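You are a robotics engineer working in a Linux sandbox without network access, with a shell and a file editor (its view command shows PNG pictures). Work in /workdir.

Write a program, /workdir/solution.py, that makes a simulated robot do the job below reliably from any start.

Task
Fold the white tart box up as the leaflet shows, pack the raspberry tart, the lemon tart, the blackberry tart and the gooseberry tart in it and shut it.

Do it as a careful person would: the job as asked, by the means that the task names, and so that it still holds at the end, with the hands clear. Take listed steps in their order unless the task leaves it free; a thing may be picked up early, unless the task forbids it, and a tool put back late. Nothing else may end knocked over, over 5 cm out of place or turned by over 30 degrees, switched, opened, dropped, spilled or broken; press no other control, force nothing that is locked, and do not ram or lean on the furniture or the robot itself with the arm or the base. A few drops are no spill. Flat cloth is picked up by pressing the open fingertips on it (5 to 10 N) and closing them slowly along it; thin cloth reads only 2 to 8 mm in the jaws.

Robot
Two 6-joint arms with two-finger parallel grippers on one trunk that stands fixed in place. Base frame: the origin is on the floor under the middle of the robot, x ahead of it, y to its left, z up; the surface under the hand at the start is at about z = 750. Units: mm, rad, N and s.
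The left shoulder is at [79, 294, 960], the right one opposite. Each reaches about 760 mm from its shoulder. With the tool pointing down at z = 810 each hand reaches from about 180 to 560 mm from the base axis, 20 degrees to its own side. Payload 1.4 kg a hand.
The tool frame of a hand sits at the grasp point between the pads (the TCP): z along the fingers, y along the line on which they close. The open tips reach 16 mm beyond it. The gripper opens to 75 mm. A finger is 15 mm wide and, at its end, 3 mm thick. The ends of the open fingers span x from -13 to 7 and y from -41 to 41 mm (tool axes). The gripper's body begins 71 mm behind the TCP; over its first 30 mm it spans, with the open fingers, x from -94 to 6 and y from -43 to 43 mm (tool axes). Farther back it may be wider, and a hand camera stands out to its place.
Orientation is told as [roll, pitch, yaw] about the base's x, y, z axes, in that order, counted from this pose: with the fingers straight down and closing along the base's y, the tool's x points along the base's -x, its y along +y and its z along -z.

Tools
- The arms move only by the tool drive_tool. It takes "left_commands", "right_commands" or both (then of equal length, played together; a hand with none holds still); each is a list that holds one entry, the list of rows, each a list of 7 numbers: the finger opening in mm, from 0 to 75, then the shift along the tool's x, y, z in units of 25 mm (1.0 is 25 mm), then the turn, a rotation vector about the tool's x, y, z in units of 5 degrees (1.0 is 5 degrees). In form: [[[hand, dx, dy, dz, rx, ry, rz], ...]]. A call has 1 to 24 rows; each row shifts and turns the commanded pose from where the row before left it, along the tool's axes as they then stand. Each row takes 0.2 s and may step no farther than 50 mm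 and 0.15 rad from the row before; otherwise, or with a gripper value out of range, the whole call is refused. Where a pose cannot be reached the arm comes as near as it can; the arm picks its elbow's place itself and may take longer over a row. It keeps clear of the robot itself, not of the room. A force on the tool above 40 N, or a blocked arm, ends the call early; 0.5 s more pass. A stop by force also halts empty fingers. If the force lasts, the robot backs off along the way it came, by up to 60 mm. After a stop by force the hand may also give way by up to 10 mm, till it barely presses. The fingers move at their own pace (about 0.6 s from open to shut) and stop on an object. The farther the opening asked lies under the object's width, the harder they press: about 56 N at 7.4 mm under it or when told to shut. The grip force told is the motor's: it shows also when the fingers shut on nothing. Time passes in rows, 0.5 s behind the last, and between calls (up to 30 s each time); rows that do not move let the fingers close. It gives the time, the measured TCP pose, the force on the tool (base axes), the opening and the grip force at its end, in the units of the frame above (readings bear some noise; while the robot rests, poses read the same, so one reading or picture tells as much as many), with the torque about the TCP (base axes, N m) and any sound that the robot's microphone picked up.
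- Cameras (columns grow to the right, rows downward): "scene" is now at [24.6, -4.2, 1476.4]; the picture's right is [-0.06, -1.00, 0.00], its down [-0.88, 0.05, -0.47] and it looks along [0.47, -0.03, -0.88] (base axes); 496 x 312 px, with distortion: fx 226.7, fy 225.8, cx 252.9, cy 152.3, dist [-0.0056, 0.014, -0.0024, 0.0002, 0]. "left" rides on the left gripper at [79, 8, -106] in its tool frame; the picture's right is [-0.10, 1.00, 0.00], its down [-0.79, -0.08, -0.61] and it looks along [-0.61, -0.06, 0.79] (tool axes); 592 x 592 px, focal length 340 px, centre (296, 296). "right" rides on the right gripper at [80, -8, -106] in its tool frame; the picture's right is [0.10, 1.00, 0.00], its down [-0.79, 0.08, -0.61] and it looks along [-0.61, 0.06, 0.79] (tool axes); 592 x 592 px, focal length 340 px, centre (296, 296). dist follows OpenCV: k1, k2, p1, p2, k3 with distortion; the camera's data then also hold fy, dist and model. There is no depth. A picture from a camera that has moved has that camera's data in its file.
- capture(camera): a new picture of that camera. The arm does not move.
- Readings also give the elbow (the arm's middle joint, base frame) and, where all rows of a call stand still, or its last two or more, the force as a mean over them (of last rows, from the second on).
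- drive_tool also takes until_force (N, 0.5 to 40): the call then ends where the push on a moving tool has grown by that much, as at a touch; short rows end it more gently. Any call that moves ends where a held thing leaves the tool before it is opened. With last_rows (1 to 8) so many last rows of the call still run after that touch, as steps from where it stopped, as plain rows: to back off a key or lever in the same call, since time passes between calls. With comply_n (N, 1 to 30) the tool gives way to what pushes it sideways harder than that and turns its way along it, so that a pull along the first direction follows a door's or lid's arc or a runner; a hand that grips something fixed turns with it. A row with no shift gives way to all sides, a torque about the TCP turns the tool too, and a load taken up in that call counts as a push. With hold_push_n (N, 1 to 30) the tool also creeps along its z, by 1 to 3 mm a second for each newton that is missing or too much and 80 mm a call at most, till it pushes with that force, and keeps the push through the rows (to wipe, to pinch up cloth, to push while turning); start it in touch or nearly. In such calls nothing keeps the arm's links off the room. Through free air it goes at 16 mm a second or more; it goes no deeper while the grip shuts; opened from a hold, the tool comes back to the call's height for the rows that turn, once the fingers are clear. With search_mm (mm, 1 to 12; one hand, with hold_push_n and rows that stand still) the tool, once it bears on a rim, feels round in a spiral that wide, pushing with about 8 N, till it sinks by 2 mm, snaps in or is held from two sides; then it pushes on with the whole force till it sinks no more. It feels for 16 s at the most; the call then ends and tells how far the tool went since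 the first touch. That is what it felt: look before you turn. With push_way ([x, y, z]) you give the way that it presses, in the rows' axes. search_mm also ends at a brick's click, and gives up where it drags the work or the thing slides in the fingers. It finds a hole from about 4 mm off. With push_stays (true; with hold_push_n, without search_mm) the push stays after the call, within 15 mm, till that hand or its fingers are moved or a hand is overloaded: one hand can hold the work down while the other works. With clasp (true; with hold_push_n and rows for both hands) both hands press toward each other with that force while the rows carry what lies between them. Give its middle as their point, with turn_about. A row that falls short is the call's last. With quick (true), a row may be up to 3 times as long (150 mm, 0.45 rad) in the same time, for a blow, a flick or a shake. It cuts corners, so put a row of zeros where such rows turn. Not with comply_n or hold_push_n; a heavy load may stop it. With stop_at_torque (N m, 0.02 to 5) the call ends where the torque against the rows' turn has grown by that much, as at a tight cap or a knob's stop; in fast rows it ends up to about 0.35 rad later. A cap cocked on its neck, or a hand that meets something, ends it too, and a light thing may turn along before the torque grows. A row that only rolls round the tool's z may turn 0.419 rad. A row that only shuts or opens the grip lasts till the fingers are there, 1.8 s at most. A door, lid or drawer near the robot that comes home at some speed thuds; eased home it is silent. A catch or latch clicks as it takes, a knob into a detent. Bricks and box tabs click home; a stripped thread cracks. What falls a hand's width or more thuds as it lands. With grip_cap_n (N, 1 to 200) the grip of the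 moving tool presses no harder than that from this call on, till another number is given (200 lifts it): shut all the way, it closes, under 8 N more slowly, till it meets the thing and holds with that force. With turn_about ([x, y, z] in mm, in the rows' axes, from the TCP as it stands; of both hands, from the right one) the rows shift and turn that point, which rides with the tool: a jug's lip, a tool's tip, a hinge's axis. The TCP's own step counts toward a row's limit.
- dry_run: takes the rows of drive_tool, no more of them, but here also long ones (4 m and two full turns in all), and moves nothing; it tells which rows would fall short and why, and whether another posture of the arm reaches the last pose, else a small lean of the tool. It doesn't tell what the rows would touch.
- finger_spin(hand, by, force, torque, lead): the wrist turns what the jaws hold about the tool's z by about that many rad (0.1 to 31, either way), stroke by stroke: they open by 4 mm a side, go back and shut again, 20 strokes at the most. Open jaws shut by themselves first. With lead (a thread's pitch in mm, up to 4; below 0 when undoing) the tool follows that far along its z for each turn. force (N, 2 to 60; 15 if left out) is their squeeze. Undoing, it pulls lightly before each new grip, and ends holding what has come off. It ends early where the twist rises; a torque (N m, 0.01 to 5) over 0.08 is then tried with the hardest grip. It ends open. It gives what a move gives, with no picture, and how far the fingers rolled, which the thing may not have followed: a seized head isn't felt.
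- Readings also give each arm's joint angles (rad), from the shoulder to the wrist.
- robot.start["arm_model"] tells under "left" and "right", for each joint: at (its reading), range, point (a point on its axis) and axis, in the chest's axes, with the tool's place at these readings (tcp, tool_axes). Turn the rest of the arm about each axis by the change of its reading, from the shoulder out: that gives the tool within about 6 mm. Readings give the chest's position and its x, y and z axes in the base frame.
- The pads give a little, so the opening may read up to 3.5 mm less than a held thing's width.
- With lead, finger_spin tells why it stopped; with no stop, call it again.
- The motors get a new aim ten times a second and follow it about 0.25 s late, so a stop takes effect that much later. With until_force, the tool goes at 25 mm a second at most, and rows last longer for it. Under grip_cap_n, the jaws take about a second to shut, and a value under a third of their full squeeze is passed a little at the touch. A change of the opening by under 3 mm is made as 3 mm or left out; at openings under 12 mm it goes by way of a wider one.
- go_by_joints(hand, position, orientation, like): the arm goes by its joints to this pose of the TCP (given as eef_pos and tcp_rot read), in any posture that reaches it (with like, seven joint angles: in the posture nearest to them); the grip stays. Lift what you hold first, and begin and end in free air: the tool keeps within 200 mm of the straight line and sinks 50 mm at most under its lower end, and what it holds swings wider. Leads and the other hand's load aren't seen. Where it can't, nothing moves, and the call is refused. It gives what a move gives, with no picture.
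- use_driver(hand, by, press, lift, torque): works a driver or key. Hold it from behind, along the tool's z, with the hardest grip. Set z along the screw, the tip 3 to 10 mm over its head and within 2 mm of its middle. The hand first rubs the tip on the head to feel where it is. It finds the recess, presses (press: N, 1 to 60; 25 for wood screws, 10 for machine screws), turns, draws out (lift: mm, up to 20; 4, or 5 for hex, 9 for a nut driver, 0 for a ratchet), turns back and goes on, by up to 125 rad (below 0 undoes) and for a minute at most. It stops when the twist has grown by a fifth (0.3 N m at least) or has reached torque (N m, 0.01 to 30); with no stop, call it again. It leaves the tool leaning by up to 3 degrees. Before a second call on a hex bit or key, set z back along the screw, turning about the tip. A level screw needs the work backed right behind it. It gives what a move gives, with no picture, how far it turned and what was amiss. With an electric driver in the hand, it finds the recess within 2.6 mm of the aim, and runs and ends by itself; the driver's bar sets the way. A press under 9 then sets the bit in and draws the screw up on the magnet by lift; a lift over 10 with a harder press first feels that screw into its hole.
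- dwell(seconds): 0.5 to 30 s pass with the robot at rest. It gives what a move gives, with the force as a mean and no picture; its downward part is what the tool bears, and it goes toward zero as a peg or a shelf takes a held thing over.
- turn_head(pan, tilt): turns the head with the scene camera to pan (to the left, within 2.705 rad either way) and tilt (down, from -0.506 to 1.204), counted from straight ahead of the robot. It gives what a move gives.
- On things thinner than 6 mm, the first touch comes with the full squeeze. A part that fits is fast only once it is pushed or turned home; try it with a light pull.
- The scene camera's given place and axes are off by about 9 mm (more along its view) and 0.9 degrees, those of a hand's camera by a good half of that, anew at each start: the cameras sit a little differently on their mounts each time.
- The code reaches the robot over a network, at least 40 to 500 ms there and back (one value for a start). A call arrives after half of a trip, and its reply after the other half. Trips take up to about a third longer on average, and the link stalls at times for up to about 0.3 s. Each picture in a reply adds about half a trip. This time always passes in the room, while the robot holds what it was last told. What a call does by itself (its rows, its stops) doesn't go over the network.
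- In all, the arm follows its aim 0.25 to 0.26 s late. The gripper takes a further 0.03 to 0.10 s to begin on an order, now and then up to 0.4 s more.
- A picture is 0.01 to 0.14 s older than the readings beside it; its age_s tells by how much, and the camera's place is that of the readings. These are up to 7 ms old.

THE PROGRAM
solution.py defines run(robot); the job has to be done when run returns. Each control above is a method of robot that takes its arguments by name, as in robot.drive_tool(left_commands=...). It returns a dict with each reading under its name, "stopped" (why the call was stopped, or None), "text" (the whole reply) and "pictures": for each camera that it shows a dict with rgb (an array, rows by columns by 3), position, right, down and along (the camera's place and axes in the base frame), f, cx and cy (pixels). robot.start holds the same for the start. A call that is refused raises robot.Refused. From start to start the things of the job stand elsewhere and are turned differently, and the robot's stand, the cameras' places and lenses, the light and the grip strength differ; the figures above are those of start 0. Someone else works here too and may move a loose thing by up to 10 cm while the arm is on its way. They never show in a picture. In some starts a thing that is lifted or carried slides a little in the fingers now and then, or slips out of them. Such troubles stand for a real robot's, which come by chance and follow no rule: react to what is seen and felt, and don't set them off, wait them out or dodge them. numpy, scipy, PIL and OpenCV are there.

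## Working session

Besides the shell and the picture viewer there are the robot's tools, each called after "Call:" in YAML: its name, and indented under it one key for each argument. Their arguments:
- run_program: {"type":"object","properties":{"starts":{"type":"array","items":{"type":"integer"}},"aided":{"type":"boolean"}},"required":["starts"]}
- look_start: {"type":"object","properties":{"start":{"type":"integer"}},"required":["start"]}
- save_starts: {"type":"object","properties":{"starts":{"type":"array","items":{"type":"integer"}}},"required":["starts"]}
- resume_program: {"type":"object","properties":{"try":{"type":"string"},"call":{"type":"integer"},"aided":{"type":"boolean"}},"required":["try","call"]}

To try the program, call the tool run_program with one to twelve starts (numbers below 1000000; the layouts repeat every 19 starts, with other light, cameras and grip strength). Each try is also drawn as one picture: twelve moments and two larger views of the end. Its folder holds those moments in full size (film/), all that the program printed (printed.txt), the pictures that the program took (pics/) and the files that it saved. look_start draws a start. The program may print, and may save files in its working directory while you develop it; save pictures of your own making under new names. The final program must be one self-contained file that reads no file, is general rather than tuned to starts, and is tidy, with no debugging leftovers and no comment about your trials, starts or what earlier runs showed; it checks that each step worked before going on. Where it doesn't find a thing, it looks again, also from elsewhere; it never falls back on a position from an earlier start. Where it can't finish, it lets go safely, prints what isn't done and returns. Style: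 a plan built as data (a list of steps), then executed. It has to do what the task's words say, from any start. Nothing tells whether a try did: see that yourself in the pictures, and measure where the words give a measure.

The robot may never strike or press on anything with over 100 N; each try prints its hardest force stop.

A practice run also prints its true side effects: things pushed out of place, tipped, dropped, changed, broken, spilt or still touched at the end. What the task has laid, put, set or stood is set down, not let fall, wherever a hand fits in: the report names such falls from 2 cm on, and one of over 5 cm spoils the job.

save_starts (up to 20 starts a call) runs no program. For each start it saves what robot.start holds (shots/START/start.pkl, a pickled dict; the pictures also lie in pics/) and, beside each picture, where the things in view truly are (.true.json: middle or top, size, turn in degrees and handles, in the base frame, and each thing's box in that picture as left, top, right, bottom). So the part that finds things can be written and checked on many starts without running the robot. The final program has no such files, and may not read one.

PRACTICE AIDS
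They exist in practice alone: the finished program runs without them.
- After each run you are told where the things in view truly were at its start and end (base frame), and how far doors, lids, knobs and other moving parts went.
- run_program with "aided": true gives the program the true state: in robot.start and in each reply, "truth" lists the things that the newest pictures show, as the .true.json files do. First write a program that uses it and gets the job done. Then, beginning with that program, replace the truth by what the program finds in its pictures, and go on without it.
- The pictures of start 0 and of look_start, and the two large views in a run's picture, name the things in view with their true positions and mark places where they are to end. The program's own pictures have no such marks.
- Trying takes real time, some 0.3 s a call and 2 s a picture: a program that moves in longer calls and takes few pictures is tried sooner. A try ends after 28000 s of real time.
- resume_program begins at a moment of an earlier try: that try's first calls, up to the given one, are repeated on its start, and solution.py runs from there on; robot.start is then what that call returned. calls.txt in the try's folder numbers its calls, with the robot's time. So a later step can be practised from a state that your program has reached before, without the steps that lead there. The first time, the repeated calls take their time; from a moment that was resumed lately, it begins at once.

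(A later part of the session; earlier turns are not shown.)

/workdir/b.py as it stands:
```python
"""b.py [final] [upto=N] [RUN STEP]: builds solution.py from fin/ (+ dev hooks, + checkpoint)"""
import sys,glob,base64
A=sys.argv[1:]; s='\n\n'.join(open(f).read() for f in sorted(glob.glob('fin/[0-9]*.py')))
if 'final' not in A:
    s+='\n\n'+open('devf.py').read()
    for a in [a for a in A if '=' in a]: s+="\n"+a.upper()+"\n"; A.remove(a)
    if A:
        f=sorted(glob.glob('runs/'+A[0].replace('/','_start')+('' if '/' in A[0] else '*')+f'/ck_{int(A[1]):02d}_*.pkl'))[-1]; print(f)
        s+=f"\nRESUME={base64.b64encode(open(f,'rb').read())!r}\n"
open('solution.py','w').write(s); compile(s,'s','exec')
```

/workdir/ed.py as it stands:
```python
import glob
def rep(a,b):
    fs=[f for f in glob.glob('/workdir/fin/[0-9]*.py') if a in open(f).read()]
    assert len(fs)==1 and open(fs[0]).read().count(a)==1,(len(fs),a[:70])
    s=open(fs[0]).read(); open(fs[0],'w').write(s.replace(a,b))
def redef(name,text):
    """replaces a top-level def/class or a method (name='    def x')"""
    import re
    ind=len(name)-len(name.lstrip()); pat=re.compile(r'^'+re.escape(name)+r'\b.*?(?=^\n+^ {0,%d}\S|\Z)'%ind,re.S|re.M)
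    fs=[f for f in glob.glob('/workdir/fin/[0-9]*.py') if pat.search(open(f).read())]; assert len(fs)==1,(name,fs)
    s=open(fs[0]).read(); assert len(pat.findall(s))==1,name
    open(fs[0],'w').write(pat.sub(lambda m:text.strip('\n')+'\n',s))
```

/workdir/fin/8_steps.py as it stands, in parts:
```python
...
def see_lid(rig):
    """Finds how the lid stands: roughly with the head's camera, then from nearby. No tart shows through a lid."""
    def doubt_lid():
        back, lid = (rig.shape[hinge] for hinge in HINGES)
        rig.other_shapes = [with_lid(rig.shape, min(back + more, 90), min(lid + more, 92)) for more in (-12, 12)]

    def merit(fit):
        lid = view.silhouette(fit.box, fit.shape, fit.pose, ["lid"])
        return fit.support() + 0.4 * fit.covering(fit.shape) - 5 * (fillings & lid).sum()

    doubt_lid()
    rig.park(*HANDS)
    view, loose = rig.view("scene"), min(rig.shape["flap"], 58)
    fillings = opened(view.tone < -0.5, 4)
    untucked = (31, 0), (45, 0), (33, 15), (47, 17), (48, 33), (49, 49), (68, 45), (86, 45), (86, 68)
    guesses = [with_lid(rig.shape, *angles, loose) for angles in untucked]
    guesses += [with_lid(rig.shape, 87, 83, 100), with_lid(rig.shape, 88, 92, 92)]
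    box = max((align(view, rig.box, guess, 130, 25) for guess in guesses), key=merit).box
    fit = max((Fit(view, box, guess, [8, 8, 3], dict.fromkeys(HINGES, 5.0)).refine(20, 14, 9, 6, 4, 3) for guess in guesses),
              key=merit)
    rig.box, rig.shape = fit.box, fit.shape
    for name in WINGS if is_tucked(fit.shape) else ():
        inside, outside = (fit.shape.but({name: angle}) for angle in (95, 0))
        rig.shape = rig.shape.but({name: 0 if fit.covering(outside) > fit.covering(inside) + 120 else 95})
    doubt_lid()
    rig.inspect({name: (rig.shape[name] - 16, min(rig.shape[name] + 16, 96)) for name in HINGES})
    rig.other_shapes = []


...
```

```bash
cd /workdir && python3 - <<'EOF'
from ed import *
rep("(31, 0), (45, 0), (33, 15), (47, 17),","(31, 0), (45, 0), (45, 17),")
EOF
python3 b.py tries=99 >/dev/null; python3 dry.py 116/32 11 13 2>&1 | cut -c1-150 | grep -v "^ #" | tail -14;  python3 dry.py 116/32 20 2>&1 | cut -c1-150 | grep -v "choose right.*-16,-12" | tail -32; cp -r fin fin_118
```

```text
== 11 press the near wing in #362 t1014
* choose right comfort26 cost0 near wing al0 lean0 f-1
* best_place [534,-281,-94]->[445,-135,-10] hint(400, -110, -10) worth[20,20] space62
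* choose right comfort35 cost9 near side al-45 lean-20 f-1
* choose right comfort25 cost0 near wing al0 lean0 f-1
* choose right comfort27 cost0 z[-16,-51,-85] x[0,-86,52] at[-71,-185,134]
== 12 press the far wing in #386 t1085
* choose right comfort38 cost0 far wing al0 lean0 f1
* best_place [445,-135,-10]->[445,-135,-10] hint(400, -110, -10) worth[20,20] space62
* choose right comfort38 cost0 far wing al0 lean0 f1
* choose right comfort50 cost0 z[16,-51,-85] x[0,-86,52] at[71,-185,134]
!! The box is folded, packed and shut.
== end #402 t1136
 cpu 4
== 20 shut the lid #533 t1447
* choose left comfort20 cost4 z[0,-84,-54] x[-100,0,0] at[0,96,34]
* choose right comfort53 cost0 z[0,42,-91] x[0,91,42] at[0,-97,40]
* choose left comfort40 cost0 z[0,0,-100] x[-100,0,0] at[0,58,51]
!! The box is folded, packed and shut.
== end #563 t1546
 cpu 3
```

Call:
run_program:
  starts: [40,44,45,46,48,50,52,53,55,56]
  aided: true

```text
start 40: the program ran to its end; ended at 329 s after 161 calls; force stops 0; side effects: none; picture: runs/118_start40/film.png
truly, at the start (base frame, mm): white tart box middle [430.0, -143.0, 751.0], turned 162.0 degrees; raspberry tart middle [474.0, 174.0, 763.0], turned 87.0 degrees; white tart box inside top [429.0, -145.0, 753.0], turned 162.0 degrees; lemon tart middle [478.0, 260.0, 763.0], turned 87.0 degrees; blackberry tart middle [388.0, 179.0, 763.0], turned 87.0 degrees; gooseberry tart middle [392.0, 265.0, 763.0], turned 87.0 degrees; white tart box right side middle [324.0, -110.0, 751.0], turned to 0.0 degrees (shut 90.0, open 0.0); white tart box right front ear middle [359.0, 2.0, 751.0], turned to -0.0 degrees (shut 90.0, open 0.0); white tart box right back ear middle [289.0, -220.0, 751.0], turned to 0.0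 degrees (shut 90.0, open 0.0); white tart box front wall middle [465.0, -32.0, 751.0], turned to -0.0 degrees (shut 90.0, open 0.0); white tart box wall top middle [473.0, -6.0, 751.0], turned to -0.0 degrees (shut 90.0, open 0.0); white tart box back wall middle [395.0, -254.0, 751.0], turned to -0.0 degrees (shut 90.0, open 0.0); white tart box inner wall middle [481.0, 20.0, 751.0], turned to 0.0 degrees (shut 90.0, open 0.0); white tart box right lid wing middle [264.0, -333.0, 751.0], turned to 0.0 degrees (shut 90.0, open 0.0); white tart box left side middle [536.0, -177.0, 751.0], turned to 0.0 degrees (shut 90.0, open 0.0); white tart box left front ear middle [571.0, -65.0, 751.0], turned to -0.0 degrees (shut 90.0, open 0.0)
truly, at the end (base frame, mm): white tart box middle [430.0, -143.0, 751.0], turned 162.0 degrees; raspberry tart middle [474.0, 174.0, 763.0], turned 87.0 degrees; white tart box inside top [429.0, -145.0, 753.0], turned 162.0 degrees; lemon tart middle [478.0, 260.0, 763.0], turned 87.0 degrees; blackberry tart middle [388.0, 179.0, 763.0], turned 87.0 degrees; gooseberry tart middle [392.0, 265.0, 763.0], turned 87.0 degrees; white tart box right lid wing middle [264.0, -333.0, 751.0], turned to 0.0 degrees (shut 90.0, open 0.0); white tart box lid flap middle [329.0, -461.0, 751.0], turned to 0.0 degrees (shut 90.0, open 0.0); white tart box lid middle [361.0, -360.0, 751.0], turned to 0.0 degrees (shut 90.0, open 0.0); white tart box right back ear middle [289.0, -220.0, 751.0], turned to 0.0 degrees (shut 90.0, open 0.0); white tart box back wall middle [395.0, -254.0, 751.0], turned to -0.0 degrees (shut 90.0, open 0.0); white tart box left lid wing middle [457.0, -394.0, 751.0], turned to 0.0 degrees (shut 90.0, open 0.0); small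 baking sheet middle [433.0, 219.0, 755.0], turned 87.0 degrees; white tart box left back ear middle [501.0, -287.0, 751.0], turned to 0.0 degrees (shut 90.0, open 0.0); white tart box right side middle [324.0, -110.0, 751.0], turned to 0.0 degrees (shut 90.0, open 0.0); white tart box left side middle [536.0, -177.0, 751.0], turned to 0.0 degrees (shut 90.0, open 0.0)
truly, parts that move: white tart box right side turns from 90 (shut) to 0 (open) degrees: 0 at the start, 0 to 0 on the way, 0 at the end; white tart box right front ear turns from 90 (shut) to 0 (open) degrees: -0 at the start, -0 to -0 on the way, -0 at the end; white tart box right back ear turns from 90 (shut) to 0 (open) degrees: 0 at the start, 0 to 0 on the way, 0 at the end; white tart box front wall turns from 90 (shut) to 0 (open) degrees: -0 at the start, -0 to -0 on the way, -0 at the end; white tart box wall top turns from 90 (shut) to 0 (open) degrees: -0 at the start, -0 to -0 on the way, -0 at the end; white tart box back wall turns from 90 (shut) to 0 (open) degrees: -0 at the start, -0 to -0 on the way, -0 at the end; white tart box inner wall turns from 90 (shut) to 0 (open) degrees: 0 at the start, 0 to 0 on the way, 0 at the end; white tart box right lid wing turns from 90 (shut) to 0 (open) degrees: 0 at the start, 0 to 0 on the way, 0 at the end
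learn the arms' errors: the left hand has seen too little of the blank
learn the arms' errors: the left hand has seen too little of the blank
learn the arms' errors: the left hand has seen too little of the blank
learn the arms' errors: the left hand has seen too little of the blank
learn the arms' errors: the left hand has seen too little of the blank
Not done: learn the arms' errors; stand one side up; stand the other side up; turn the four ears in; raise the front wall; lock the inner wall; raise the back wall; start the near wing; bend the far wing; bend the near wing; press the near wing in; press the far wing in; fold the flap in; set the box ready; pack the raspberry tart; pack the lemon tart; pack the blackberry tart; pack the gooseberry tart; see that all four are in; shut the lid

start 44: the program ran to its end; ended at 2211 s after 754 calls; force stops 2, the hardest at 44 N; side effects: none; picture: runs/118_start44/film.png
truly, at the start (base frame, mm): white tart box middle [445.0, -288.0, 751.0], turned 155.0 degrees; raspberry tart middle [396.0, 62.0, 763.0], turned -78.0 degrees; white tart box inside top [444.0, -290.0, 753.0], turned 155.0 degrees; lemon tart middle [414.0, -23.0, 763.0], turned -78.0 degrees; blackberry tart middle [480.0, 79.0, 763.0], turned -78.0 degrees; gooseberry tart middle [498.0, -5.0, 763.0], turned -78.0 degrees; white tart box right side middle [344.0, -241.0, 751.0], turned to 0.0 degrees (shut 90.0, open 0.0); white tart box right front ear middle [394.0, -135.0, 751.0], turned to -0.0 degrees (shut 90.0, open 0.0); white tart box right back ear middle [295.0, -346.0, 751.0], turned to 0.0 degrees (shut 90.0, open 0.0); white tart box front wall middle [494.0, -183.0, 751.0], turned to -0.0 degrees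 (shut 90.0, open 0.0); white tart box wall top middle [506.0, -157.0, 751.0], turned to -0.0 degrees (shut 90.0, open 0.0); white tart box inner wall middle [517.0, -133.0, 751.0], turned to 0.0 degrees (shut 90.0, open 0.0); white tart box back wall middle [396.0, -394.0, 751.0], turned to -0.0 degrees (shut 90.0, open 0.0); small baking sheet middle [447.0, 28.0, 755.0], turned -78.0 degrees; white tart box right lid wing middle [256.0, -454.0, 751.0], turned to 0.0 degrees (shut 90.0, open 0.0); white tart box left side middle [546.0, -335.0, 751.0], turned to 0.0 degrees (shut 90.0, open 0.0)
truly, at the end (base frame, mm): white tart box middle [372.0, -227.0, 751.0], turned 171.0 degrees; raspberry tart middle [364.0, -258.0, 762.0], turned -102.0 degrees; white tart box inside top [372.0, -229.0, 753.0], turned 171.0 degrees; lemon tart middle [310.0, -254.0, 762.0], turned -92.0 degrees; blackberry tart middle [376.0, -195.0, 762.0], turned -67.0 degrees; gooseberry tart middle [323.0, -187.0, 762.0], turned -92.0 degrees; white tart box right lid wing middle [255.0, -424.0, 808.0], turned to 83.2 degrees (shut 90.0, open 0.0); white tart box lid middle [337.0, -443.0, 789.0], turned to 25.9 degrees (shut 90.0, open 0.0); white tart box lid flap middle [322.0, -538.0, 836.0], turned to 0.2 degrees (shut 90.0, open 0.0); white tart box right back ear middle [299.0, -306.0, 777.0], turned to 87.8 degrees (shut 90.0, open 0.0); white tart box back wall middle [353.0, -342.0, 751.0], turned to 0.0 degrees (shut 90.0, open 0.0); white tart box left lid wing middle [419.0, -451.0, 808.0], turned to 88.3 degrees (shut 90.0, open 0.0); white tart box right side middle [286.0, -213.0, 776.0], turned to 88.7 degrees (shut 90.0, open 0.0); white tart box left back ear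 middle [416.0, -324.0, 776.0], turned to 90.0 degrees (shut 90.0, open 0.0); white tart box left side middle [458.0, -241.0, 776.0], turned to 89.6 degrees (shut 90.0, open 0.0); white tart box right front ear middle [329.0, -131.0, 777.0], turned to 89.6 degrees (shut 90.0, open 0.0)
truly, parts that move: white tart box right side turns from 90 (shut) to 0 (open) degrees: 0 at the start, 0 to 147.7 on the way, 88.7 at the end; white tart box right front ear turns from 90 (shut) to 0 (open) degrees: -0 at the start, -27.8 to 138.2 on the way, 89.6 at the end; white tart box right back ear turns from 90 (shut) to 0 (open) degrees: 0 at the start, -27.8 to 148.4 on the way, 87.8 at the end; white tart box front wall turns from 90 (shut) to 0 (open) degrees: -0 at the start, -2.9 to 90.5 on the way, 89.5 at the end; white tart box wall top turns from 90 (shut) to 0 (open) degrees: -0 at the start, -0.2 to 105.9 on the way, 80.8 at the end; white tart box inner wall turns from 90 (shut) to 0 (open) degrees: 0 at the start, 0 to 110.3 on the way, 98.3 at the end; white tart box back wall turns from 90 (shut) to 0 (open) degrees: -0 at the start, -2.2 to 90.7 on the way, 0 at the end; white tart box right lid wing turns from 90 (shut) to 0 (open) degrees: 0 at the start, 0 to 144.9 on the way, 83.2 at the end
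stand one side up: stopped in row 17 (right hand): the force on the tool passed its limit at 40 N (the readings are from after the stop); the commanded pose is now the measured one
stand the other side up: stopped in row 5 (right hand): the force on the tool passed its limit at 44 N (the readings are from after the stop); the commanded pose is now the measured one
fold the flap in: the box is not where it should be
shut the lid: a wing has caught on the box
shut the lid: a wing has caught on the box
shut the lid: a wing has caught on the box
shut the lid: the left hand cannot reach far enough
shut the lid: the flap is not inside the front wall
Not done: shut the lid

start 45: the program ran to its end; ended at 1891 s after 659 calls; force stops 0; side effects: none; picture: runs/118_start45/film.png
truly, at the start (base frame, mm): white tart box middle [378.0, -173.0, 751.0], turned -153.0 degrees; raspberry tart middle [341.0, 102.0, 763.0], turned 66.0 degrees; white tart box inside top [379.0, -175.0, 753.0], turned -153.0 degrees; lemon tart middle [376.0, 181.0, 763.0], turned 66.0 degrees; blackberry tart middle [262.0, 137.0, 763.0], turned 66.0 degrees; gooseberry tart middle [297.0, 216.0, 763.0], turned 66.0 degrees; small baking sheet middle [319.0, 159.0, 755.0], turned 66.0 degrees; white tart box right front ear middle [226.0, -119.0, 751.0], turned to -0.0 degrees (shut 90.0, open 0.0); white tart box wall top middle [313.0, -45.0, 751.0], turned to -0.0 degrees (shut 90.0, open 0.0); white tart box front wall middle [325.0, -69.0, 751.0], turned to -0.0 degrees (shut 90.0, open 0.0); white tart box inner wall middle [300.0, -20.0, 751.0], turned to 0.0 degrees (shut 90.0, open 0.0); white tart box right side middle [279.0, -223.0, 751.0], turned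 to 0.0 degrees (shut 90.0, open 0.0); white tart box left front ear middle [424.0, -18.0, 751.0], turned to -0.0 degrees (shut 90.0, open 0.0); white tart box left side middle [477.0, -123.0, 751.0], turned to 0.0 degrees (shut 90.0, open 0.0); white tart box right back ear middle [332.0, -327.0, 751.0], turned to 0.0 degrees (shut 90.0, open 0.0); white tart box back wall middle [431.0, -277.0, 751.0], turned to -0.0 degrees (shut 90.0, open 0.0)
truly, at the end (base frame, mm): white tart box middle [477.0, -99.0, 751.0], turned -178.0 degrees; raspberry tart middle [516.0, -132.0, 762.0], turned 80.0 degrees; white tart box inside top [477.0, -101.0, 753.0], turned -178.0 degrees; lemon tart middle [438.0, -137.0, 762.0], turned 76.0 degrees; blackberry tart middle [509.0, -57.0, 762.0], turned 94.0 degrees; gooseberry tart middle [441.0, -61.0, 762.0], turned 157.0 degrees; white tart box right lid wing middle [400.0, -175.0, 869.0], turned to 96.8 degrees (shut 90.0, open 0.0); small baking sheet middle [319.0, 159.0, 755.0], turned 66.0 degrees; white tart box right back ear middle [421.0, -190.0, 776.0], turned to 88.1 degrees (shut 90.0, open 0.0); white tart box lid middle [480.0, -191.0, 872.0], turned to 56.8 degrees (shut 90.0, open 0.0); white tart box lid flap middle [479.0, -154.0, 972.0], turned to 2.1 degrees (shut 90.0, open 0.0); white tart box back wall middle [481.0, -205.0, 771.0], turned to 53.0 degrees (shut 90.0, open 0.0); white tart box right side middle [391.0, -102.0, 776.0], turned to 89.3 degrees (shut 90.0, open 0.0); white tart box left lid wing middle [558.0, -169.0, 869.0], turned to 101.2 degrees (shut 90.0, open 0.0); white tart box left back ear middle [539.0, -186.0, 775.0], turned to 88.4 degrees (shut 90.0, open 0.0)
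truly, parts that move: white tart box right front ear turns from 90 (shut) to 0 (open) degrees: -0 at the start, -27.8 to 139.1 on the way, 89.6 at the end; white tart box wall top turns from 90 (shut) to 0 (open) degrees: -0 at the start, -0.1 to 109.9 on the way, 87 at the end; white tart box front wall turns from 90 (shut) to 0 (open) degrees: -0 at the start, -1.4 to 90.5 on the way, 89.4 at the end; white tart box inner wall turns from 90 (shut) to 0 (open) degrees: 0 at the start, 0 to 110.3 on the way, 92.2 at the end; white tart box right side turns from 90 (shut) to 0 (open) degrees: 0 at the start, 0 to 148.1 on the way, 89.3 at the end; white tart box left front ear turns from 90 (shut) to 0 (open) degrees: -0 at the start, -37.5 to 112.9 on the way, 89.6 at the end; white tart box left side turns from 90 (shut) to 0 (open) degrees: 0 at the start, 0 to 150.4 on the way, 91.6 at the end; white tart box right back ear turns from 90 (shut) to 0 (open) degrees: 0 at the start, -27.8 to 148.9 on the way, 88.1 at the end
stand the other side up: the box is not where it should be
turn the four ears in: the box is not where it should be
pack the gooseberry tart: the gooseberry tart has moved
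shut the lid: the flap is not inside the front wall
shut the lid: a wing has caught on the box
shut the lid: a wing has caught on the box
shut the lid: a wing has caught on the box
shut the lid: a wing has caught on the box
Not done: shut the lid

start 46: the program ran to its end; ended at 1997 s after 649 calls; force stops 1, the hardest at 40 N; side effects: none; picture: runs/118_start46/film.png
truly, at the start (base frame, mm): white tart box middle [319.0, -92.0, 751.0], turned -150.0 degrees; raspberry tart middle [418.0, 313.0, 763.0], turned -164.0 degrees; white tart box inside top [320.0, -94.0, 753.0], turned -150.0 degrees; lemon tart middle [335.0, 289.0, 763.0], turned -164.0 degrees; blackberry tart middle [441.0, 230.0, 763.0], turned -164.0 degrees; gooseberry tart middle [359.0, 207.0, 763.0], turned -164.0 degrees; white tart box front wall middle [261.0, 9.0, 751.0], turned to -0.0 degrees (shut 90.0, open 0.0); white tart box wall top middle [247.0, 33.0, 751.0], turned to -0.0 degrees (shut 90.0, open 0.0); small baking sheet middle [388.0, 260.0, 755.0], turned -164.0 degrees; white tart box right front ear middle [164.0, -46.0, 751.0], turned to -0.0 degrees (shut 90.0, open 0.0); white tart box right side middle [223.0, -148.0, 751.0], turned to 0.0 degrees (shut 90.0, open 0.0); white tart box inner wall middle [234.0, 56.0, 751.0], turned to 0.0 degrees (shut 90.0, open 0.0); white tart box left front ear middle [357.0, 65.0, 751.0], turned to -0.0 degrees (shut 90.0, open 0.0); white tart box left side middle [416.0, -37.0, 751.0], turned to 0.0 degrees (shut 90.0, open 0.0); white tart box back wall middle [377.0, -193.0, 751.0], turned to -0.0 degrees (shut 90.0, open 0.0); white tart box right back ear middle [281.0, -248.0, 751.0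], turned to 0.0 degrees (shut 90.0, open 0.0)
truly, at the end (base frame, mm): white tart box middle [406.0, -92.0, 751.0], turned 172.0 degrees; raspberry tart middle [438.0, -138.0, 762.0], turned -161.0 degrees; white tart box inside top [406.0, -94.0, 753.0], turned 172.0 degrees; lemon tart middle [367.0, -121.0, 762.0], turned 179.0 degrees; blackberry tart middle [440.0, -64.0, 762.0], turned 165.0 degrees; gooseberry tart middle [376.0, -55.0, 762.0], turned 165.0 degrees; small baking sheet middle [388.0, 260.0, 755.0], turned -164.0 degrees; white tart box right back ear middle [335.0, -172.0, 776.0], turned to 89.4 degrees (shut 90.0, open 0.0); white tart box back wall middle [393.0, -184.0, 776.0], turned to 87.9 degrees (shut 90.0, open 0.0); white tart box right lid wing middle [324.0, -85.0, 779.0], turned to 88.4 degrees (shut 90.0, open 0.0); white tart box right side middle [320.0, -80.0, 776.0], turned to 89.5 degrees (shut 90.0, open 0.0); white tart box lid middle [405.0, -99.0, 798.0], turned to 93.6 degrees (shut 90.0, open 0.0); white tart box left lid wing middle [484.0, -107.0, 779.0], turned to 96.6 degrees (shut 90.0, open 0.0); white tart box left side middle [491.0, -104.0, 776.0], turned to 90.3 degrees (shut 90.0, open 0.0)
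truly, parts that move: white tart box front wall turns from 90 (shut) to 0 (open) degrees: -0 at the start, -2.2 to 90.6 on the way, 89.5 at the end; white tart box wall top turns from 90 (shut) to 0 (open) degrees: -0 at the start, -0.3 to 111.4 on the way, 80 at the end; white tart box right front ear turns from 90 (shut) to 0 (open) degrees: -0 at the start, -27.8 to 139 on the way, 89.6 at the end; white tart box right side turns from 90 (shut) to 0 (open) degrees: 0 at the start, 0 to 148.1 on the way, 89.5 at the end; white tart box inner wall turns from 90 (shut) to 0 (open) degrees: 0 at the start, 0 to 110.5 on the way, 99.1 at the end; white tart box left front ear turns from 90 (shut) to 0 (open) degrees: -0 at the start, -37.4 to 141.2 on the way, 89.6 at the end; white tart box left side turns from 90 (shut) to 0 (open) degrees: 0 at the start, 0 to 150.4 on the way, 90.3 at the end; white tart box back wall turns from 90 (shut) to 0 (open) degrees: -0 at the start, -3.9 to 90.5 on the way, 87.9 at the end
stand the other side up: stopped in row 1 (right hand): the force on the tool passed its limit at 40 N (the readings are from after the stop); the commanded pose is now the measured one
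The box is folded, packed and shut.

start 48: the program ran to its end; ended at 1747 s after 640 calls; force stops 0; side effects: none; picture: runs/118_start48/film.png
truly, at the start (base frame, mm): white tart box middle [380.0, -71.0, 751.0], turned 178.0 degrees; raspberry tart middle [383.0, 230.0, 763.0], turned -15.0 degrees; white tart box inside top [380.0, -73.0, 753.0], turned 178.0 degrees; lemon tart middle [466.0, 207.0, 763.0], turned -15.0 degrees; blackberry tart middle [405.0, 313.0, 763.0], turned -15.0 degrees; gooseberry tart middle [488.0, 291.0, 763.0], turned -15.0 degrees; white tart box right side middle [269.0, -67.0, 751.0], turned to 0.0 degrees (shut 90.0, open 0.0); white tart box right front ear middle [273.0, 50.0, 751.0], turned to -0.0 degrees (shut 90.0, open 0.0); small baking sheet middle [435.0, 260.0, 755.0], turned -15.0 degrees; white tart box inner wall middle [386.0, 100.0, 751.0], turned to 0.0 degrees (shut 90.0, open 0.0); white tart box front wall middle [384.0, 45.0, 751.0], turned to -0.0 degrees (shut 90.0, open 0.0); white tart box right back ear middle [264.0, -183.0, 751.0], turned to 0.0 degrees (shut 90.0, open 0.0); white tart box wall top middle [385.0, 73.0, 751.0], turned to -0.0 degrees (shut 90.0, open 0.0); white tart box back wall middle [375.0, -187.0, 751.0], turned to -0.0 degrees (shut 90.0, open 0.0); white tart box left side middle [491.0, -76.0, 751.0], turned to 0.0 degrees (shut 90.0, open 0.0); white tart box left front ear middle [495.0, 42.0, 751.0], turned to -0.0 degrees (shut 90.0, open 0.0)
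truly, at the end (base frame, mm): white tart box middle [383.0, -186.0, 751.0], turned 173.0 degrees; raspberry tart middle [419.0, -222.0, 762.0], turned -19.0 degrees; white tart box inside top [383.0, -187.0, 753.0], turned 173.0 degrees; lemon tart middle [343.0, -206.0, 762.0], turned 9.0 degrees; blackberry tart middle [419.0, -142.0, 762.0], turned -106.0 degrees; gooseberry tart middle [350.0, -133.0, 762.0], turned -6.0 degrees; white tart box right lid wing middle [291.0, -247.0, 869.0], turned to 83.8 degrees (shut 90.0, open 0.0); white tart box lid middle [372.0, -276.0, 872.0], turned to 56.4 degrees (shut 90.0, open 0.0); white tart box right back ear middle [313.0, -267.0, 777.0], turned to 87.5 degrees (shut 90.0, open 0.0); white tart box lid flap middle [378.0, -227.0, 955.0], turned to 67.0 degrees (shut 90.0, open 0.0); white tart box back wall middle [370.0, -291.0, 771.0], turned to 53.5 degrees (shut 90.0, open 0.0); white tart box left lid wing middle [452.0, -267.0, 869.0], turned to 101.5 degrees (shut 90.0, open 0.0); white tart box right side middle [296.0, -175.0, 776.0], turned to 88.6 degrees (shut 90.0, open 0.0); white tart box left back ear middle [430.0, -281.0, 775.0], turned to 88.4 degrees (shut 90.0, open 0.0); small baking sheet middle [435.0, 260.0, 755.0], turned -15.0 degrees; white tart box left side middle [468.0, -196.0, 776.0], turned to 91.6 degrees (shut 90.0, open 0.0)
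truly, parts that move: white tart box right side turns from 90 (shut) to 0 (open) degrees: 0 at the start, 0 to 148.4 on the way, 88.6 at the end; white tart box right front ear turns from 90 (shut) to 0 (open) degrees: -0 at the start, -28.7 to 138 on the way, 89.6 at the end; white tart box inner wall turns from 90 (shut) to 0 (open) degrees: 0 at the start, -0.1 to 109 on the way, 98.6 at the end; white tart box front wall turns from 90 (shut) to 0 (open) degrees: -0 at the start, -2.2 to 90.5 on the way, 89.5 at the end; white tart box right back ear turns from 90 (shut) to 0 (open) degrees: 0 at the start, -29.3 to 148.1 on the way, 87.5 at the end; white tart box wall top turns from 90 (shut) to 0 (open) degrees: -0 at the start, -0.2 to 112.4 on the way, 80.4 at the end; white tart box back wall turns from 90 (shut) to 0 (open) degrees: -0 at the start, -2.1 to 90.5 on the way, 53.5 at the end; white tart box left side turns from 90 (shut) to 0 (open) degrees: 0 at the start, 0 to 150.3 on the way, 91.6 at the end
turn the four ears in: the box is not where it should be
shut the lid: the flap is not inside the front wall
shut the lid: the near wing is not in the jaws
shut the lid: a wing has caught on the box
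shut the lid: a wing has caught on the box
shut the lid: a wing has caught on the box
Not done: shut the lid

start 50: the program ran to its end; ended at 1568 s after 596 calls; force stops 0; side effects: none; picture: runs/118_start50/film.png
truly, at the start (base frame, mm): white tart box middle [417.0, -142.0, 751.0], turned 159.0 degrees; raspberry tart middle [462.0, 158.0, 763.0], turned 96.0 degrees; lemon tart middle [453.0, 244.0, 763.0], turned 96.0 degrees; blackberry tart middle [376.0, 149.0, 763.0], turned 96.0 degrees; gooseberry tart middle [367.0, 235.0, 763.0], turned 96.0 degrees; white tart box right side middle [313.0, -102.0, 751.0], turned to 0.0 degrees (shut 90.0, open 0.0); white tart box right front ear middle [355.0, 8.0, 751.0], turned to -0.0 degrees (shut 90.0, open 0.0); small baking sheet middle [414.0, 197.0, 755.0], turned 96.0 degrees; white tart box right back ear middle [272.0, -210.0, 751.0], turned to 0.0 degrees (shut 90.0, open 0.0); white tart box front wall middle [459.0, -33.0, 751.0], turned to -0.0 degrees (shut 90.0, open 0.0); white tart box wall top middle [469.0, -7.0, 751.0], turned to -0.0 degrees (shut 90.0, open 0.0); white tart box inner wall middle [478.0, 19.0, 751.0], turned to 0.0 degrees (shut 90.0, open 0.0); white tart box back wall middle [376.0, -250.0, 751.0], turned to -0.0 degrees (shut 90.0, open 0.0); white tart box right lid wing middle [240.0, -321.0, 751.0], turned to 0.0 degrees (shut 90.0, open 0.0); white tart box left side middle [521.0, -181.0, 751.0], turned to 0.0 degrees (shut 90.0, open 0.0); white tart box left front ear middle [563.0, -72.0, 751.0], turned to -0.0 degrees (shut 90.0, open 0.0)
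truly, at the end (base frame, mm): white tart box middle [445.0, -126.0, 751.0], turned 172.0 degrees; raspberry tart middle [472.0, -170.0, 762.0], turned 94.0 degrees; white tart box inside top [445.0, -128.0, 753.0], turned 172.0 degrees; lemon tart middle [412.0, -163.0, 762.0], turned 110.0 degrees; blackberry tart middle [480.0, -97.0, 762.0], turned 79.0 degrees; gooseberry tart middle [416.0, -91.0, 762.0], turned 65.0 degrees; white tart box right back ear middle [375.0, -206.0, 776.0], turned to 89.5 degrees (shut 90.0, open 0.0); white tart box back wall middle [433.0, -218.0, 776.0], turned to 87.5 degrees (shut 90.0, open 0.0); small baking sheet middle [414.0, 197.0, 755.0], turned 96.0 degrees; white tart box right lid wing middle [363.0, -119.0, 778.0], turned to 88.4 degrees (shut 90.0, open 0.0); white tart box right side middle [360.0, -114.0, 776.0], turned to 90.8 degrees (shut 90.0, open 0.0); white tart box left back ear middle [491.0, -222.0, 775.0], turned to 89.5 degrees (shut 90.0, open 0.0); white tart box lid middle [444.0, -133.0, 797.0], turned to 94.6 degrees (shut 90.0, open 0.0); white tart box left lid wing middle [525.0, -142.0, 778.0], turned to 91.3 degrees (shut 90.0, open 0.0); white tart box left side middle [530.0, -138.0, 776.0], turned to 91.4 degrees (shut 90.0, open 0.0); white tart box right front ear middle [401.0, -31.0, 776.0], turned to 89.6 degrees (shut 90.0, open 0.0)
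truly, parts that move: white tart box right side turns from 90 (shut) to 0 (open) degrees: 0 at the start, 0 to 148 on the way, 90.8 at the end; white tart box right front ear turns from 90 (shut) to 0 (open) degrees: -0 at the start, -27.8 to 138.6 on the way, 89.6 at the end; white tart box right back ear turns from 90 (shut) to 0 (open) degrees: 0 at the start, -27.8 to 148.5 on the way, 89.5 at the end; white tart box front wall turns from 90 (shut) to 0 (open) degrees: -0 at the start, -1.5 to 90.6 on the way, 89.5 at the end; white tart box wall top turns from 90 (shut) to 0 (open) degrees: -0 at the start, -0.2 to 110.2 on the way, 80.2 at the end; white tart box inner wall turns from 90 (shut) to 0 (open) degrees: 0 at the start, 0 to 108.8 on the way, 99 at the end; white tart box back wall turns from 90 (shut) to 0 (open) degrees: -0 at the start, -2.1 to 90.5 on the way, 87.5 at the end; white tart box right lid wing turns from 90 (shut) to 0 (open) degrees: 0 at the start, 0 to 150.5 on the way, 88.4 at the end
The box is folded, packed and shut.

start 52: the program ran to its end; ended at 1799 s after 592 calls; force stops 0; side effects: none; picture: runs/118_start52/film.png
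truly, at the start (base frame, mm): white tart box middle [350.0, -206.0, 751.0], turned 161.0 degrees; raspberry tart middle [378.0, 179.0, 763.0], turned -114.0 degrees; white tart box inside top [349.0, -208.0, 753.0], turned 161.0 degrees; lemon tart middle [343.0, 100.0, 763.0], turned -114.0 degrees; blackberry tart middle [456.0, 145.0, 763.0], turned -114.0 degrees; gooseberry tart middle [422.0, 66.0, 763.0], turned -114.0 degrees; white tart box right front ear middle [284.0, -59.0, 751.0], turned to -0.0 degrees (shut 90.0, open 0.0); white tart box right side middle [245.0, -170.0, 751.0], turned to 0.0 degrees (shut 90.0, open 0.0); white tart box front wall middle [388.0, -96.0, 751.0], turned to -0.0 degrees (shut 90.0, open 0.0); small baking sheet middle [400.0, 123.0, 755.0], turned -114.0 degrees; white tart box wall top middle [397.0, -70.0, 751.0], turned to -0.0 degrees (shut 90.0, open 0.0); white tart box inner wall middle [406.0, -44.0, 751.0], turned to 0.0 degrees (shut 90.0, open 0.0); white tart box right back ear middle [207.0, -279.0, 751.0], turned to 0.0 degrees (shut 90.0, open 0.0); white tart box left front ear middle [493.0, -131.0, 751.0], turned to -0.0 degrees (shut 90.0, open 0.0); white tart box left side middle [455.0, -242.0, 751.0], turned to 0.0 degrees (shut 90.0, open 0.0); white tart box back wall middle [312.0, -316.0, 751.0], turned to -0.0 degrees (shut 90.0, open 0.0)
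truly, at the end (base frame, mm): white tart box middle [383.0, -129.0, 751.0], turned 176.0 degrees; raspberry tart middle [412.0, -168.0, 762.0], turned 167.0 degrees; white tart box inside top [383.0, -131.0, 753.0], turned 176.0 degrees; lemon tart middle [348.0, -163.0, 762.0], turned -117.0 degrees; blackberry tart middle [416.0, -94.0, 762.0], turned -87.0 degrees; gooseberry tart middle [350.0, -95.0, 762.0], turned 168.0 degrees; white tart box right back ear middle [319.0, -213.0, 776.0], turned to 89.5 degrees (shut 90.0, open 0.0); white tart box back wall middle [377.0, -221.0, 776.0], turned to 87.5 degrees (shut 90.0, open 0.0); white tart box left back ear middle [436.0, -221.0, 776.0], turned to 89.5 degrees (shut 90.0, open 0.0); white tart box right lid wing middle [300.0, -128.0, 779.0], turned to 88.0 degrees (shut 90.0, open 0.0); white tart box right side middle [297.0, -123.0, 776.0], turned to 90.8 degrees (shut 90.0, open 0.0); white tart box lid middle [383.0, -136.0, 798.0], turned to 93.8 degrees (shut 90.0, open 0.0); small baking sheet middle [400.0, 123.0, 755.0], turned -114.0 degrees; white tart box left lid wing middle [462.0, -138.0, 780.0], turned to 98.6 degrees (shut 90.0, open 0.0); white tart box left side middle [469.0, -135.0, 776.0], turned to 90.8 degrees (shut 90.0, open 0.0); white tart box right front ear middle [332.0, -37.0, 776.0], turned to 89.6 degrees (shut 90.0, open 0.0)
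truly, parts that move: white tart box right front ear turns from 90 (shut) to 0 (open) degrees: -0 at the start, -29.8 to 139.1 on the way, 89.6 at the end; white tart box right side turns from 90 (shut) to 0 (open) degrees: 0 at the start, 0 to 148.7 on the way, 90.8 at the end; white tart box front wall turns from 90 (shut) to 0 (open) degrees: -0 at the start, -0.4 to 90.6 on the way, 89.5 at the end; white tart box wall top turns from 90 (shut) to 0 (open) degrees: -0 at the start, -0.2 to 112.2 on the way, 79.9 at the end; white tart box inner wall turns from 90 (shut) to 0 (open) degrees: 0 at the start, 0 to 108.5 on the way, 99.2 at the end; white tart box right back ear turns from 90 (shut) to 0 (open) degrees: 0 at the start, -30.4 to 149.5 on the way, 89.5 at the end; white tart box left front ear turns from 90 (shut) to 0 (open) degrees: -0 at the start, -37.6 to 141 on the way, 89.6 at the end; white tart box left side turns from 90 (shut) to 0 (open) degrees: 0 at the start, 0 to 150.5 on the way, 90.8 at the end
raise the back wall: the box is not where it should be
fold the flap in: the box is not where it should be
pack the raspberry tart: the left hand cannot reach far enough
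The box is folded, packed and shut.

start 53: the program ran to its end; ended at 293 s after 166 calls; force stops 0; side effects: none; picture: runs/118_start53/film.png
truly, at the start (base frame, mm): white tart box middle [446.0, -288.0, 751.0], turned -176.0 degrees; raspberry tart middle [290.0, 58.0, 763.0], turned -29.0 degrees; white tart box inside top [446.0, -290.0, 753.0], turned -176.0 degrees; lemon tart middle [365.0, 16.0, 763.0], turned -29.0 degrees; blackberry tart middle [331.0, 133.0, 763.0], turned -29.0 degrees; gooseberry tart middle [406.0, 92.0, 763.0], turned -29.0 degrees; white tart box right front ear middle [326.0, -180.0, 751.0], turned to -0.0 degrees (shut 90.0, open 0.0); white tart box right side middle [335.0, -297.0, 751.0], turned to 0.0 degrees (shut 90.0, open 0.0); white tart box front wall middle [437.0, -173.0, 751.0], turned to -0.0 degrees (shut 90.0, open 0.0); white tart box wall top middle [435.0, -145.0, 751.0], turned to -0.0 degrees (shut 90.0, open 0.0); white tart box inner wall middle [433.0, -117.0, 751.0], turned to 0.0 degrees (shut 90.0, open 0.0); white tart box right back ear middle [344.0, -412.0, 751.0], turned to 0.0 degrees (shut 90.0, open 0.0); white tart box back wall middle [455.0, -404.0, 751.0], turned to -0.0 degrees (shut 90.0, open 0.0); white tart box left front ear middle [548.0, -163.0, 751.0], turned to -0.0 degrees (shut 90.0, open 0.0); white tart box left side middle [557.0, -280.0, 751.0], turned to 0.0 degrees (shut 90.0, open 0.0); white tart box right lid wing middle [362.0, -526.0, 751.0], turned to 0.0 degrees (shut 90.0, open 0.0)
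truly, at the end (base frame, mm): white tart box middle [446.0, -288.0, 751.0], turned -176.0 degrees; raspberry tart middle [290.0, 58.0, 763.0], turned -29.0 degrees; white tart box inside top [446.0, -290.0, 753.0], turned -176.0 degrees; lemon tart middle [365.0, 16.0, 763.0], turned -29.0 degrees; blackberry tart middle [331.0, 133.0, 763.0], turned -29.0 degrees; gooseberry tart middle [406.0, 92.0, 763.0], turned -29.0 degrees; white tart box right back ear middle [344.0, -412.0, 751.0], turned to 0.0 degrees (shut 90.0, open 0.0); white tart box right side middle [335.0, -297.0, 751.0], turned to 0.0 degrees (shut 90.0, open 0.0); white tart box right lid wing middle [362.0, -526.0, 751.0], turned to 0.0 degrees (shut 90.0, open 0.0); white tart box back wall middle [455.0, -404.0, 751.0], turned to -0.0 degrees (shut 90.0, open 0.0); white tart box right front ear middle [326.0, -180.0, 751.0], turned to -0.0 degrees (shut 90.0, open 0.0); white tart box lid middle [463.0, -515.0, 751.0], turned to 0.0 degrees (shut 90.0, open 0.0); white tart box front wall middle [437.0, -173.0, 751.0], turned to -0.0 degrees (shut 90.0, open 0.0); white tart box lid flap middle [471.0, -621.0, 751.0], turned to 0.0 degrees (shut 90.0, open 0.0); white tart box wall top middle [435.0, -145.0, 751.0], turned to -0.0 degrees (shut 90.0, open 0.0); white tart box left back ear middle [565.0, -396.0, 751.0], turned to 0.0 degrees (shut 90.0, open 0.0)
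truly, parts that move: white tart box right front ear turns from 90 (shut) to 0 (open) degrees: -0 at the start, -0 to -0 on the way, -0 at the end; white tart box right side turns from 90 (shut) to 0 (open) degrees: 0 at the start, 0 to 0 on the way, 0 at the end; white tart box front wall turns from 90 (shut) to 0 (open) degrees: -0 at the start, -0 to -0 on the way, -0 at the end; white tart box wall top turns from 90 (shut) to 0 (open) degrees: -0 at the start, -0 to -0 on the way, -0 at the end; white tart box inner wall turns from 90 (shut) to 0 (open) degrees: 0 at the start, 0 to 0 on the way, 0 at the end; white tart box right back ear turns from 90 (shut) to 0 (open) degrees: 0 at the start, 0 to 0 on the way, 0 at the end; white tart box back wall turns from 90 (shut) to 0 (open) degrees: -0 at the start, -0 to -0 on the way, -0 at the end; white tart box left front ear turns from 90 (shut) to 0 (open) degrees: -0 at the start, -0 to -0 on the way, -0 at the end
learn the arms' errors: the left hand has seen too little of the blank
learn the arms' errors: the left hand has seen too little of the blank
learn the arms' errors: the left hand has seen too little of the blank
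learn the arms' errors: the left hand has seen too little of the blank
learn the arms' errors: the left hand has seen too little of the blank
Not done: learn the arms' errors; stand one side up; stand the other side up; turn the four ears in; raise the front wall; lock the inner wall; raise the back wall; start the near wing; bend the far wing; bend the near wing; press the near wing in; press the far wing in; fold the flap in; set the box ready; pack the raspberry tart; pack the lemon tart; pack the blackberry tart; pack the gooseberry tart; see that all four are in; shut the lid

start 55: the program ran to its end; ended at 1737 s after 617 calls; force stops 0; side effects: none; picture: runs/118_start55/film.png
truly, at the start (base frame, mm): white tart box middle [457.0, -79.0, 751.0], turned -172.0 degrees; raspberry tart middle [543.0, 308.0, 763.0], turned -175.0 degrees; white tart box inside top [457.0, -81.0, 753.0], turned -172.0 degrees; lemon tart middle [458.0, 300.0, 763.0], turned -175.0 degrees; blackberry tart middle [551.0, 222.0, 763.0], turned -175.0 degrees; gooseberry tart middle [465.0, 215.0, 763.0], turned -175.0 degrees; white tart box right front ear middle [330.0, 21.0, 751.0], turned to -0.0 degrees (shut 90.0, open 0.0); white tart box right side middle [347.0, -95.0, 751.0], turned to 0.0 degrees (shut 90.0, open 0.0); small baking sheet middle [504.0, 261.0, 755.0], turned -175.0 degrees; white tart box inner wall middle [432.0, 91.0, 751.0], turned to 0.0 degrees (shut 90.0, open 0.0); white tart box front wall middle [440.0, 36.0, 751.0], turned to -0.0 degrees (shut 90.0, open 0.0); white tart box right back ear middle [364.0, -210.0, 751.0], turned to 0.0 degrees (shut 90.0, open 0.0); white tart box wall top middle [436.0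, 64.0, 751.0], turned to -0.0 degrees (shut 90.0, open 0.0); white tart box back wall middle [474.0, -194.0, 751.0], turned to -0.0 degrees (shut 90.0, open 0.0); white tart box left front ear middle [550.0, 53.0, 751.0], turned to -0.0 degrees (shut 90.0, open 0.0); white tart box left side middle [567.0, -63.0, 751.0], turned to 0.0 degrees (shut 90.0, open 0.0)
truly, at the end (base frame, mm): white tart box middle [419.0, -144.0, 751.0], turned 177.0 degrees; raspberry tart middle [458.0, -173.0, 762.0], turned -155.0 degrees; white tart box inside top [418.0, -146.0, 753.0], turned 177.0 degrees; lemon tart middle [383.0, -176.0, 762.0], turned -174.0 degrees; blackberry tart middle [453.0, -120.0, 762.0], turned 153.0 degrees; gooseberry tart middle [384.0, -108.0, 762.0], turned 70.0 degrees; white tart box right lid wing middle [332.0, -274.0, 866.0], turned to 99.4 degrees (shut 90.0, open 0.0); white tart box lid flap middle [409.0, -298.0, 956.0], turned to 62.0 degrees (shut 90.0, open 0.0); white tart box lid middle [409.0, -296.0, 859.0], turned to 51.1 degrees (shut 90.0, open 0.0); white tart box right back ear middle [355.0, -230.0, 775.0], turned to 88.2 degrees (shut 90.0, open 0.0); white tart box back wall middle [412.0, -258.0, 763.0], turned to 27.5 degrees (shut 90.0, open 0.0); white tart box left lid wing middle [489.0, -283.0, 866.0], turned to 100.1 degrees (shut 90.0, open 0.0); white tart box right side middle [333.0, -139.0, 776.0], turned to 91.6 degrees (shut 90.0, open 0.0); white tart box left back ear middle [471.0, -237.0, 775.0], turned to 88.0 degrees (shut 90.0, open 0.0); small baking sheet middle [505.0, 260.0, 755.0], turned -175.0 degrees; white tart box left side middle [504.0, -149.0, 776.0], turned to 91.6 degrees (shut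 90.0, open 0.0)
truly, parts that move: white tart box right front ear turns from 90 (shut) to 0 (open) degrees: -0 at the start, -27.3 to 138.7 on the way, 89.6 at the end; white tart box right side turns from 90 (shut) to 0 (open) degrees: 0 at the start, 0 to 147.5 on the way, 91.6 at the end; white tart box inner wall turns from 90 (shut) to 0 (open) degrees: 0 at the start, 0 to 109.1 on the way, 99.2 at the end; white tart box front wall turns from 90 (shut) to 0 (open) degrees: -0 at the start, -2.6 to 90.5 on the way, 89.5 at the end; white tart box right back ear turns from 90 (shut) to 0 (open) degrees: 0 at the start, -27.8 to 149.1 on the way, 88.2 at the end; white tart box wall top turns from 90 (shut) to 0 (open) degrees: -0 at the start, -0.3 to 109.4 on the way, 79.8 at the end; white tart box back wall turns from 90 (shut) to 0 (open) degrees: -0 at the start, -2.6 to 90.5 on the way, 27.5 at the end; white tart box left front ear turns from 90 (shut) to 0 (open) degrees: -0 at the start, -38.4 to 140.3 on the way, 89.6 at the end
press the near wing in: the right hand cannot reach far enough
pack the blackberry tart: the blackberry tart is not where it should be
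shut the lid: the flap is not inside the front wall
shut the lid: a wing has caught on the box
shut the lid: a wing has caught on the box
shut the lid: a wing has caught on the box
shut the lid: a wing has caught on the box
Not done: shut the lid

start 56: the program ran to its end; ended at 1838 s after 663 calls; force stops 0; side effects: tart gooseberry broken; tart gooseberry was dropped, not set down; gooseberry tart was let fall 6 cm into its place; picture: runs/118_start56/film.png
truly, at the start (base frame, mm): white tart box middle [332.0, -243.0, 751.0], turned 168.0 degrees; raspberry tart middle [230.0, 67.0, 763.0], turned -16.0 degrees; white tart box inside top [332.0, -245.0, 753.0], turned 168.0 degrees; lemon tart middle [313.0, 44.0, 763.0], turned -16.0 degrees; blackberry tart middle [253.0, 150.0, 763.0], turned -16.0 degrees; gooseberry tart middle [336.0, 127.0, 763.0], turned -16.0 degrees; small baking sheet middle [283.0, 97.0, 755.0], turned -16.0 degrees; white tart box front wall middle [356.0, -129.0, 751.0], turned to -0.0 degrees (shut 90.0, open 0.0); white tart box wall top middle [362.0, -102.0, 751.0], turned to -0.0 degrees (shut 90.0, open 0.0); white tart box inner wall middle [367.0, -75.0, 751.0], turned to 0.0 degrees (shut 90.0, open 0.0); white tart box left front ear middle [465.0, -151.0, 751.0], turned to -0.0 degrees (shut 90.0, open 0.0); white tart box left side middle [441.0, -266.0, 751.0], turned to 0.0 degrees (shut 90.0, open 0.0); white tart box right front ear middle [248.0, -105.0, 751.0], turned to -0.0 degrees (shut 90.0, open 0.0); white tart box right side middle [224.0, -220.0, 751.0], turned to 0.0 degrees (shut 90.0, open 0.0); white tart box back wall middle [309.0, -357.0, 751.0], turned to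 -0.0 degrees (shut 90.0, open 0.0); white tart box left back ear middle [417.0, -379.0, 751.0], turned to 0.0 degrees (shut 90.0, open 0.0)
truly, at the end (base frame, mm): white tart box middle [414.0, -238.0, 751.0], turned 180.0 degrees; raspberry tart middle [443.0, -283.0, 762.0], turned -17.0 degrees; white tart box inside top [414.0, -239.0, 753.0], turned 180.0 degrees; lemon tart middle [376.0, -279.0, 762.0], turned -18.0 degrees; blackberry tart middle [452.0, -217.0, 762.0], turned 98.0 degrees; gooseberry tart middle [383.0, -203.0, 760.0], turned 140.0 degrees; white tart box right back ear middle [354.0, -326.0, 776.0], turned to 89.5 degrees (shut 90.0, open 0.0); white tart box right lid wing middle [331.0, -241.0, 778.0], turned to 88.3 degrees (shut 90.0, open 0.0); white tart box right side middle [327.0, -237.0, 776.0], turned to 89.5 degrees (shut 90.0, open 0.0); white tart box back wall middle [414.0, -330.0, 776.0], turned to 88.6 degrees (shut 90.0, open 0.0); white tart box lid middle [414.0, -244.0, 798.0], turned to 93.2 degrees (shut 90.0, open 0.0); white tart box left back ear middle [473.0, -326.0, 776.0], turned to 89.5 degrees (shut 90.0, open 0.0); white tart box right front ear middle [357.0, -149.0, 776.0], turned to 89.6 degrees (shut 90.0, open 0.0); white tart box wall top middle [414.0, -149.0, 801.0], turned to 81.3 degrees (shut 90.0, open 0.0); white tart box lid flap middle [414.0, -157.0, 775.0], turned to 86.8 degrees (shut 90.0, open 0.0); white tart box inner wall middle [414.0, -153.0, 777.0], turned to 97.8 degrees (shut 90.0, open 0.0)
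truly, parts that move: white tart box front wall turns from 90 (shut) to 0 (open) degrees: -0 at the start, -1.8 to 90.6 on the way, 89.5 at the end; white tart box wall top turns from 90 (shut) to 0 (open) degrees: -0 at the start, -0.1 to 96.8 on the way, 81.3 at the end; white tart box inner wall turns from 90 (shut) to 0 (open) degrees: 0 at the start, 0 to 111.4 on the way, 97.8 at the end; white tart box left front ear turns from 90 (shut) to 0 (open) degrees: -0 at the start, -35 to 134 on the way, 89.6 at the end; white tart box left side turns from 90 (shut) to 0 (open) degrees: 0 at the start, 0 to 148.3 on the way, 89.4 at the end; white tart box right front ear turns from 90 (shut) to 0 (open) degrees: -0 at the start, -26.1 to 138.9 on the way, 89.6 at the end; white tart box right side turns from 90 (shut) to 0 (open) degrees: 0 at the start, 0 to 147.1 on the way, 89.5 at the end; white tart box back wall turns from 90 (shut) to 0 (open) degrees: -0 at the start, -2.2 to 90.5 on the way, 88.6 at the end
pack the gooseberry tart: stopped in row 23 (right hand): the held thing left the tool; the commanded pose is now the measured one
pack the gooseberry tart: the gooseberry tart is not in its place
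The box is folded, packed and shut.
```

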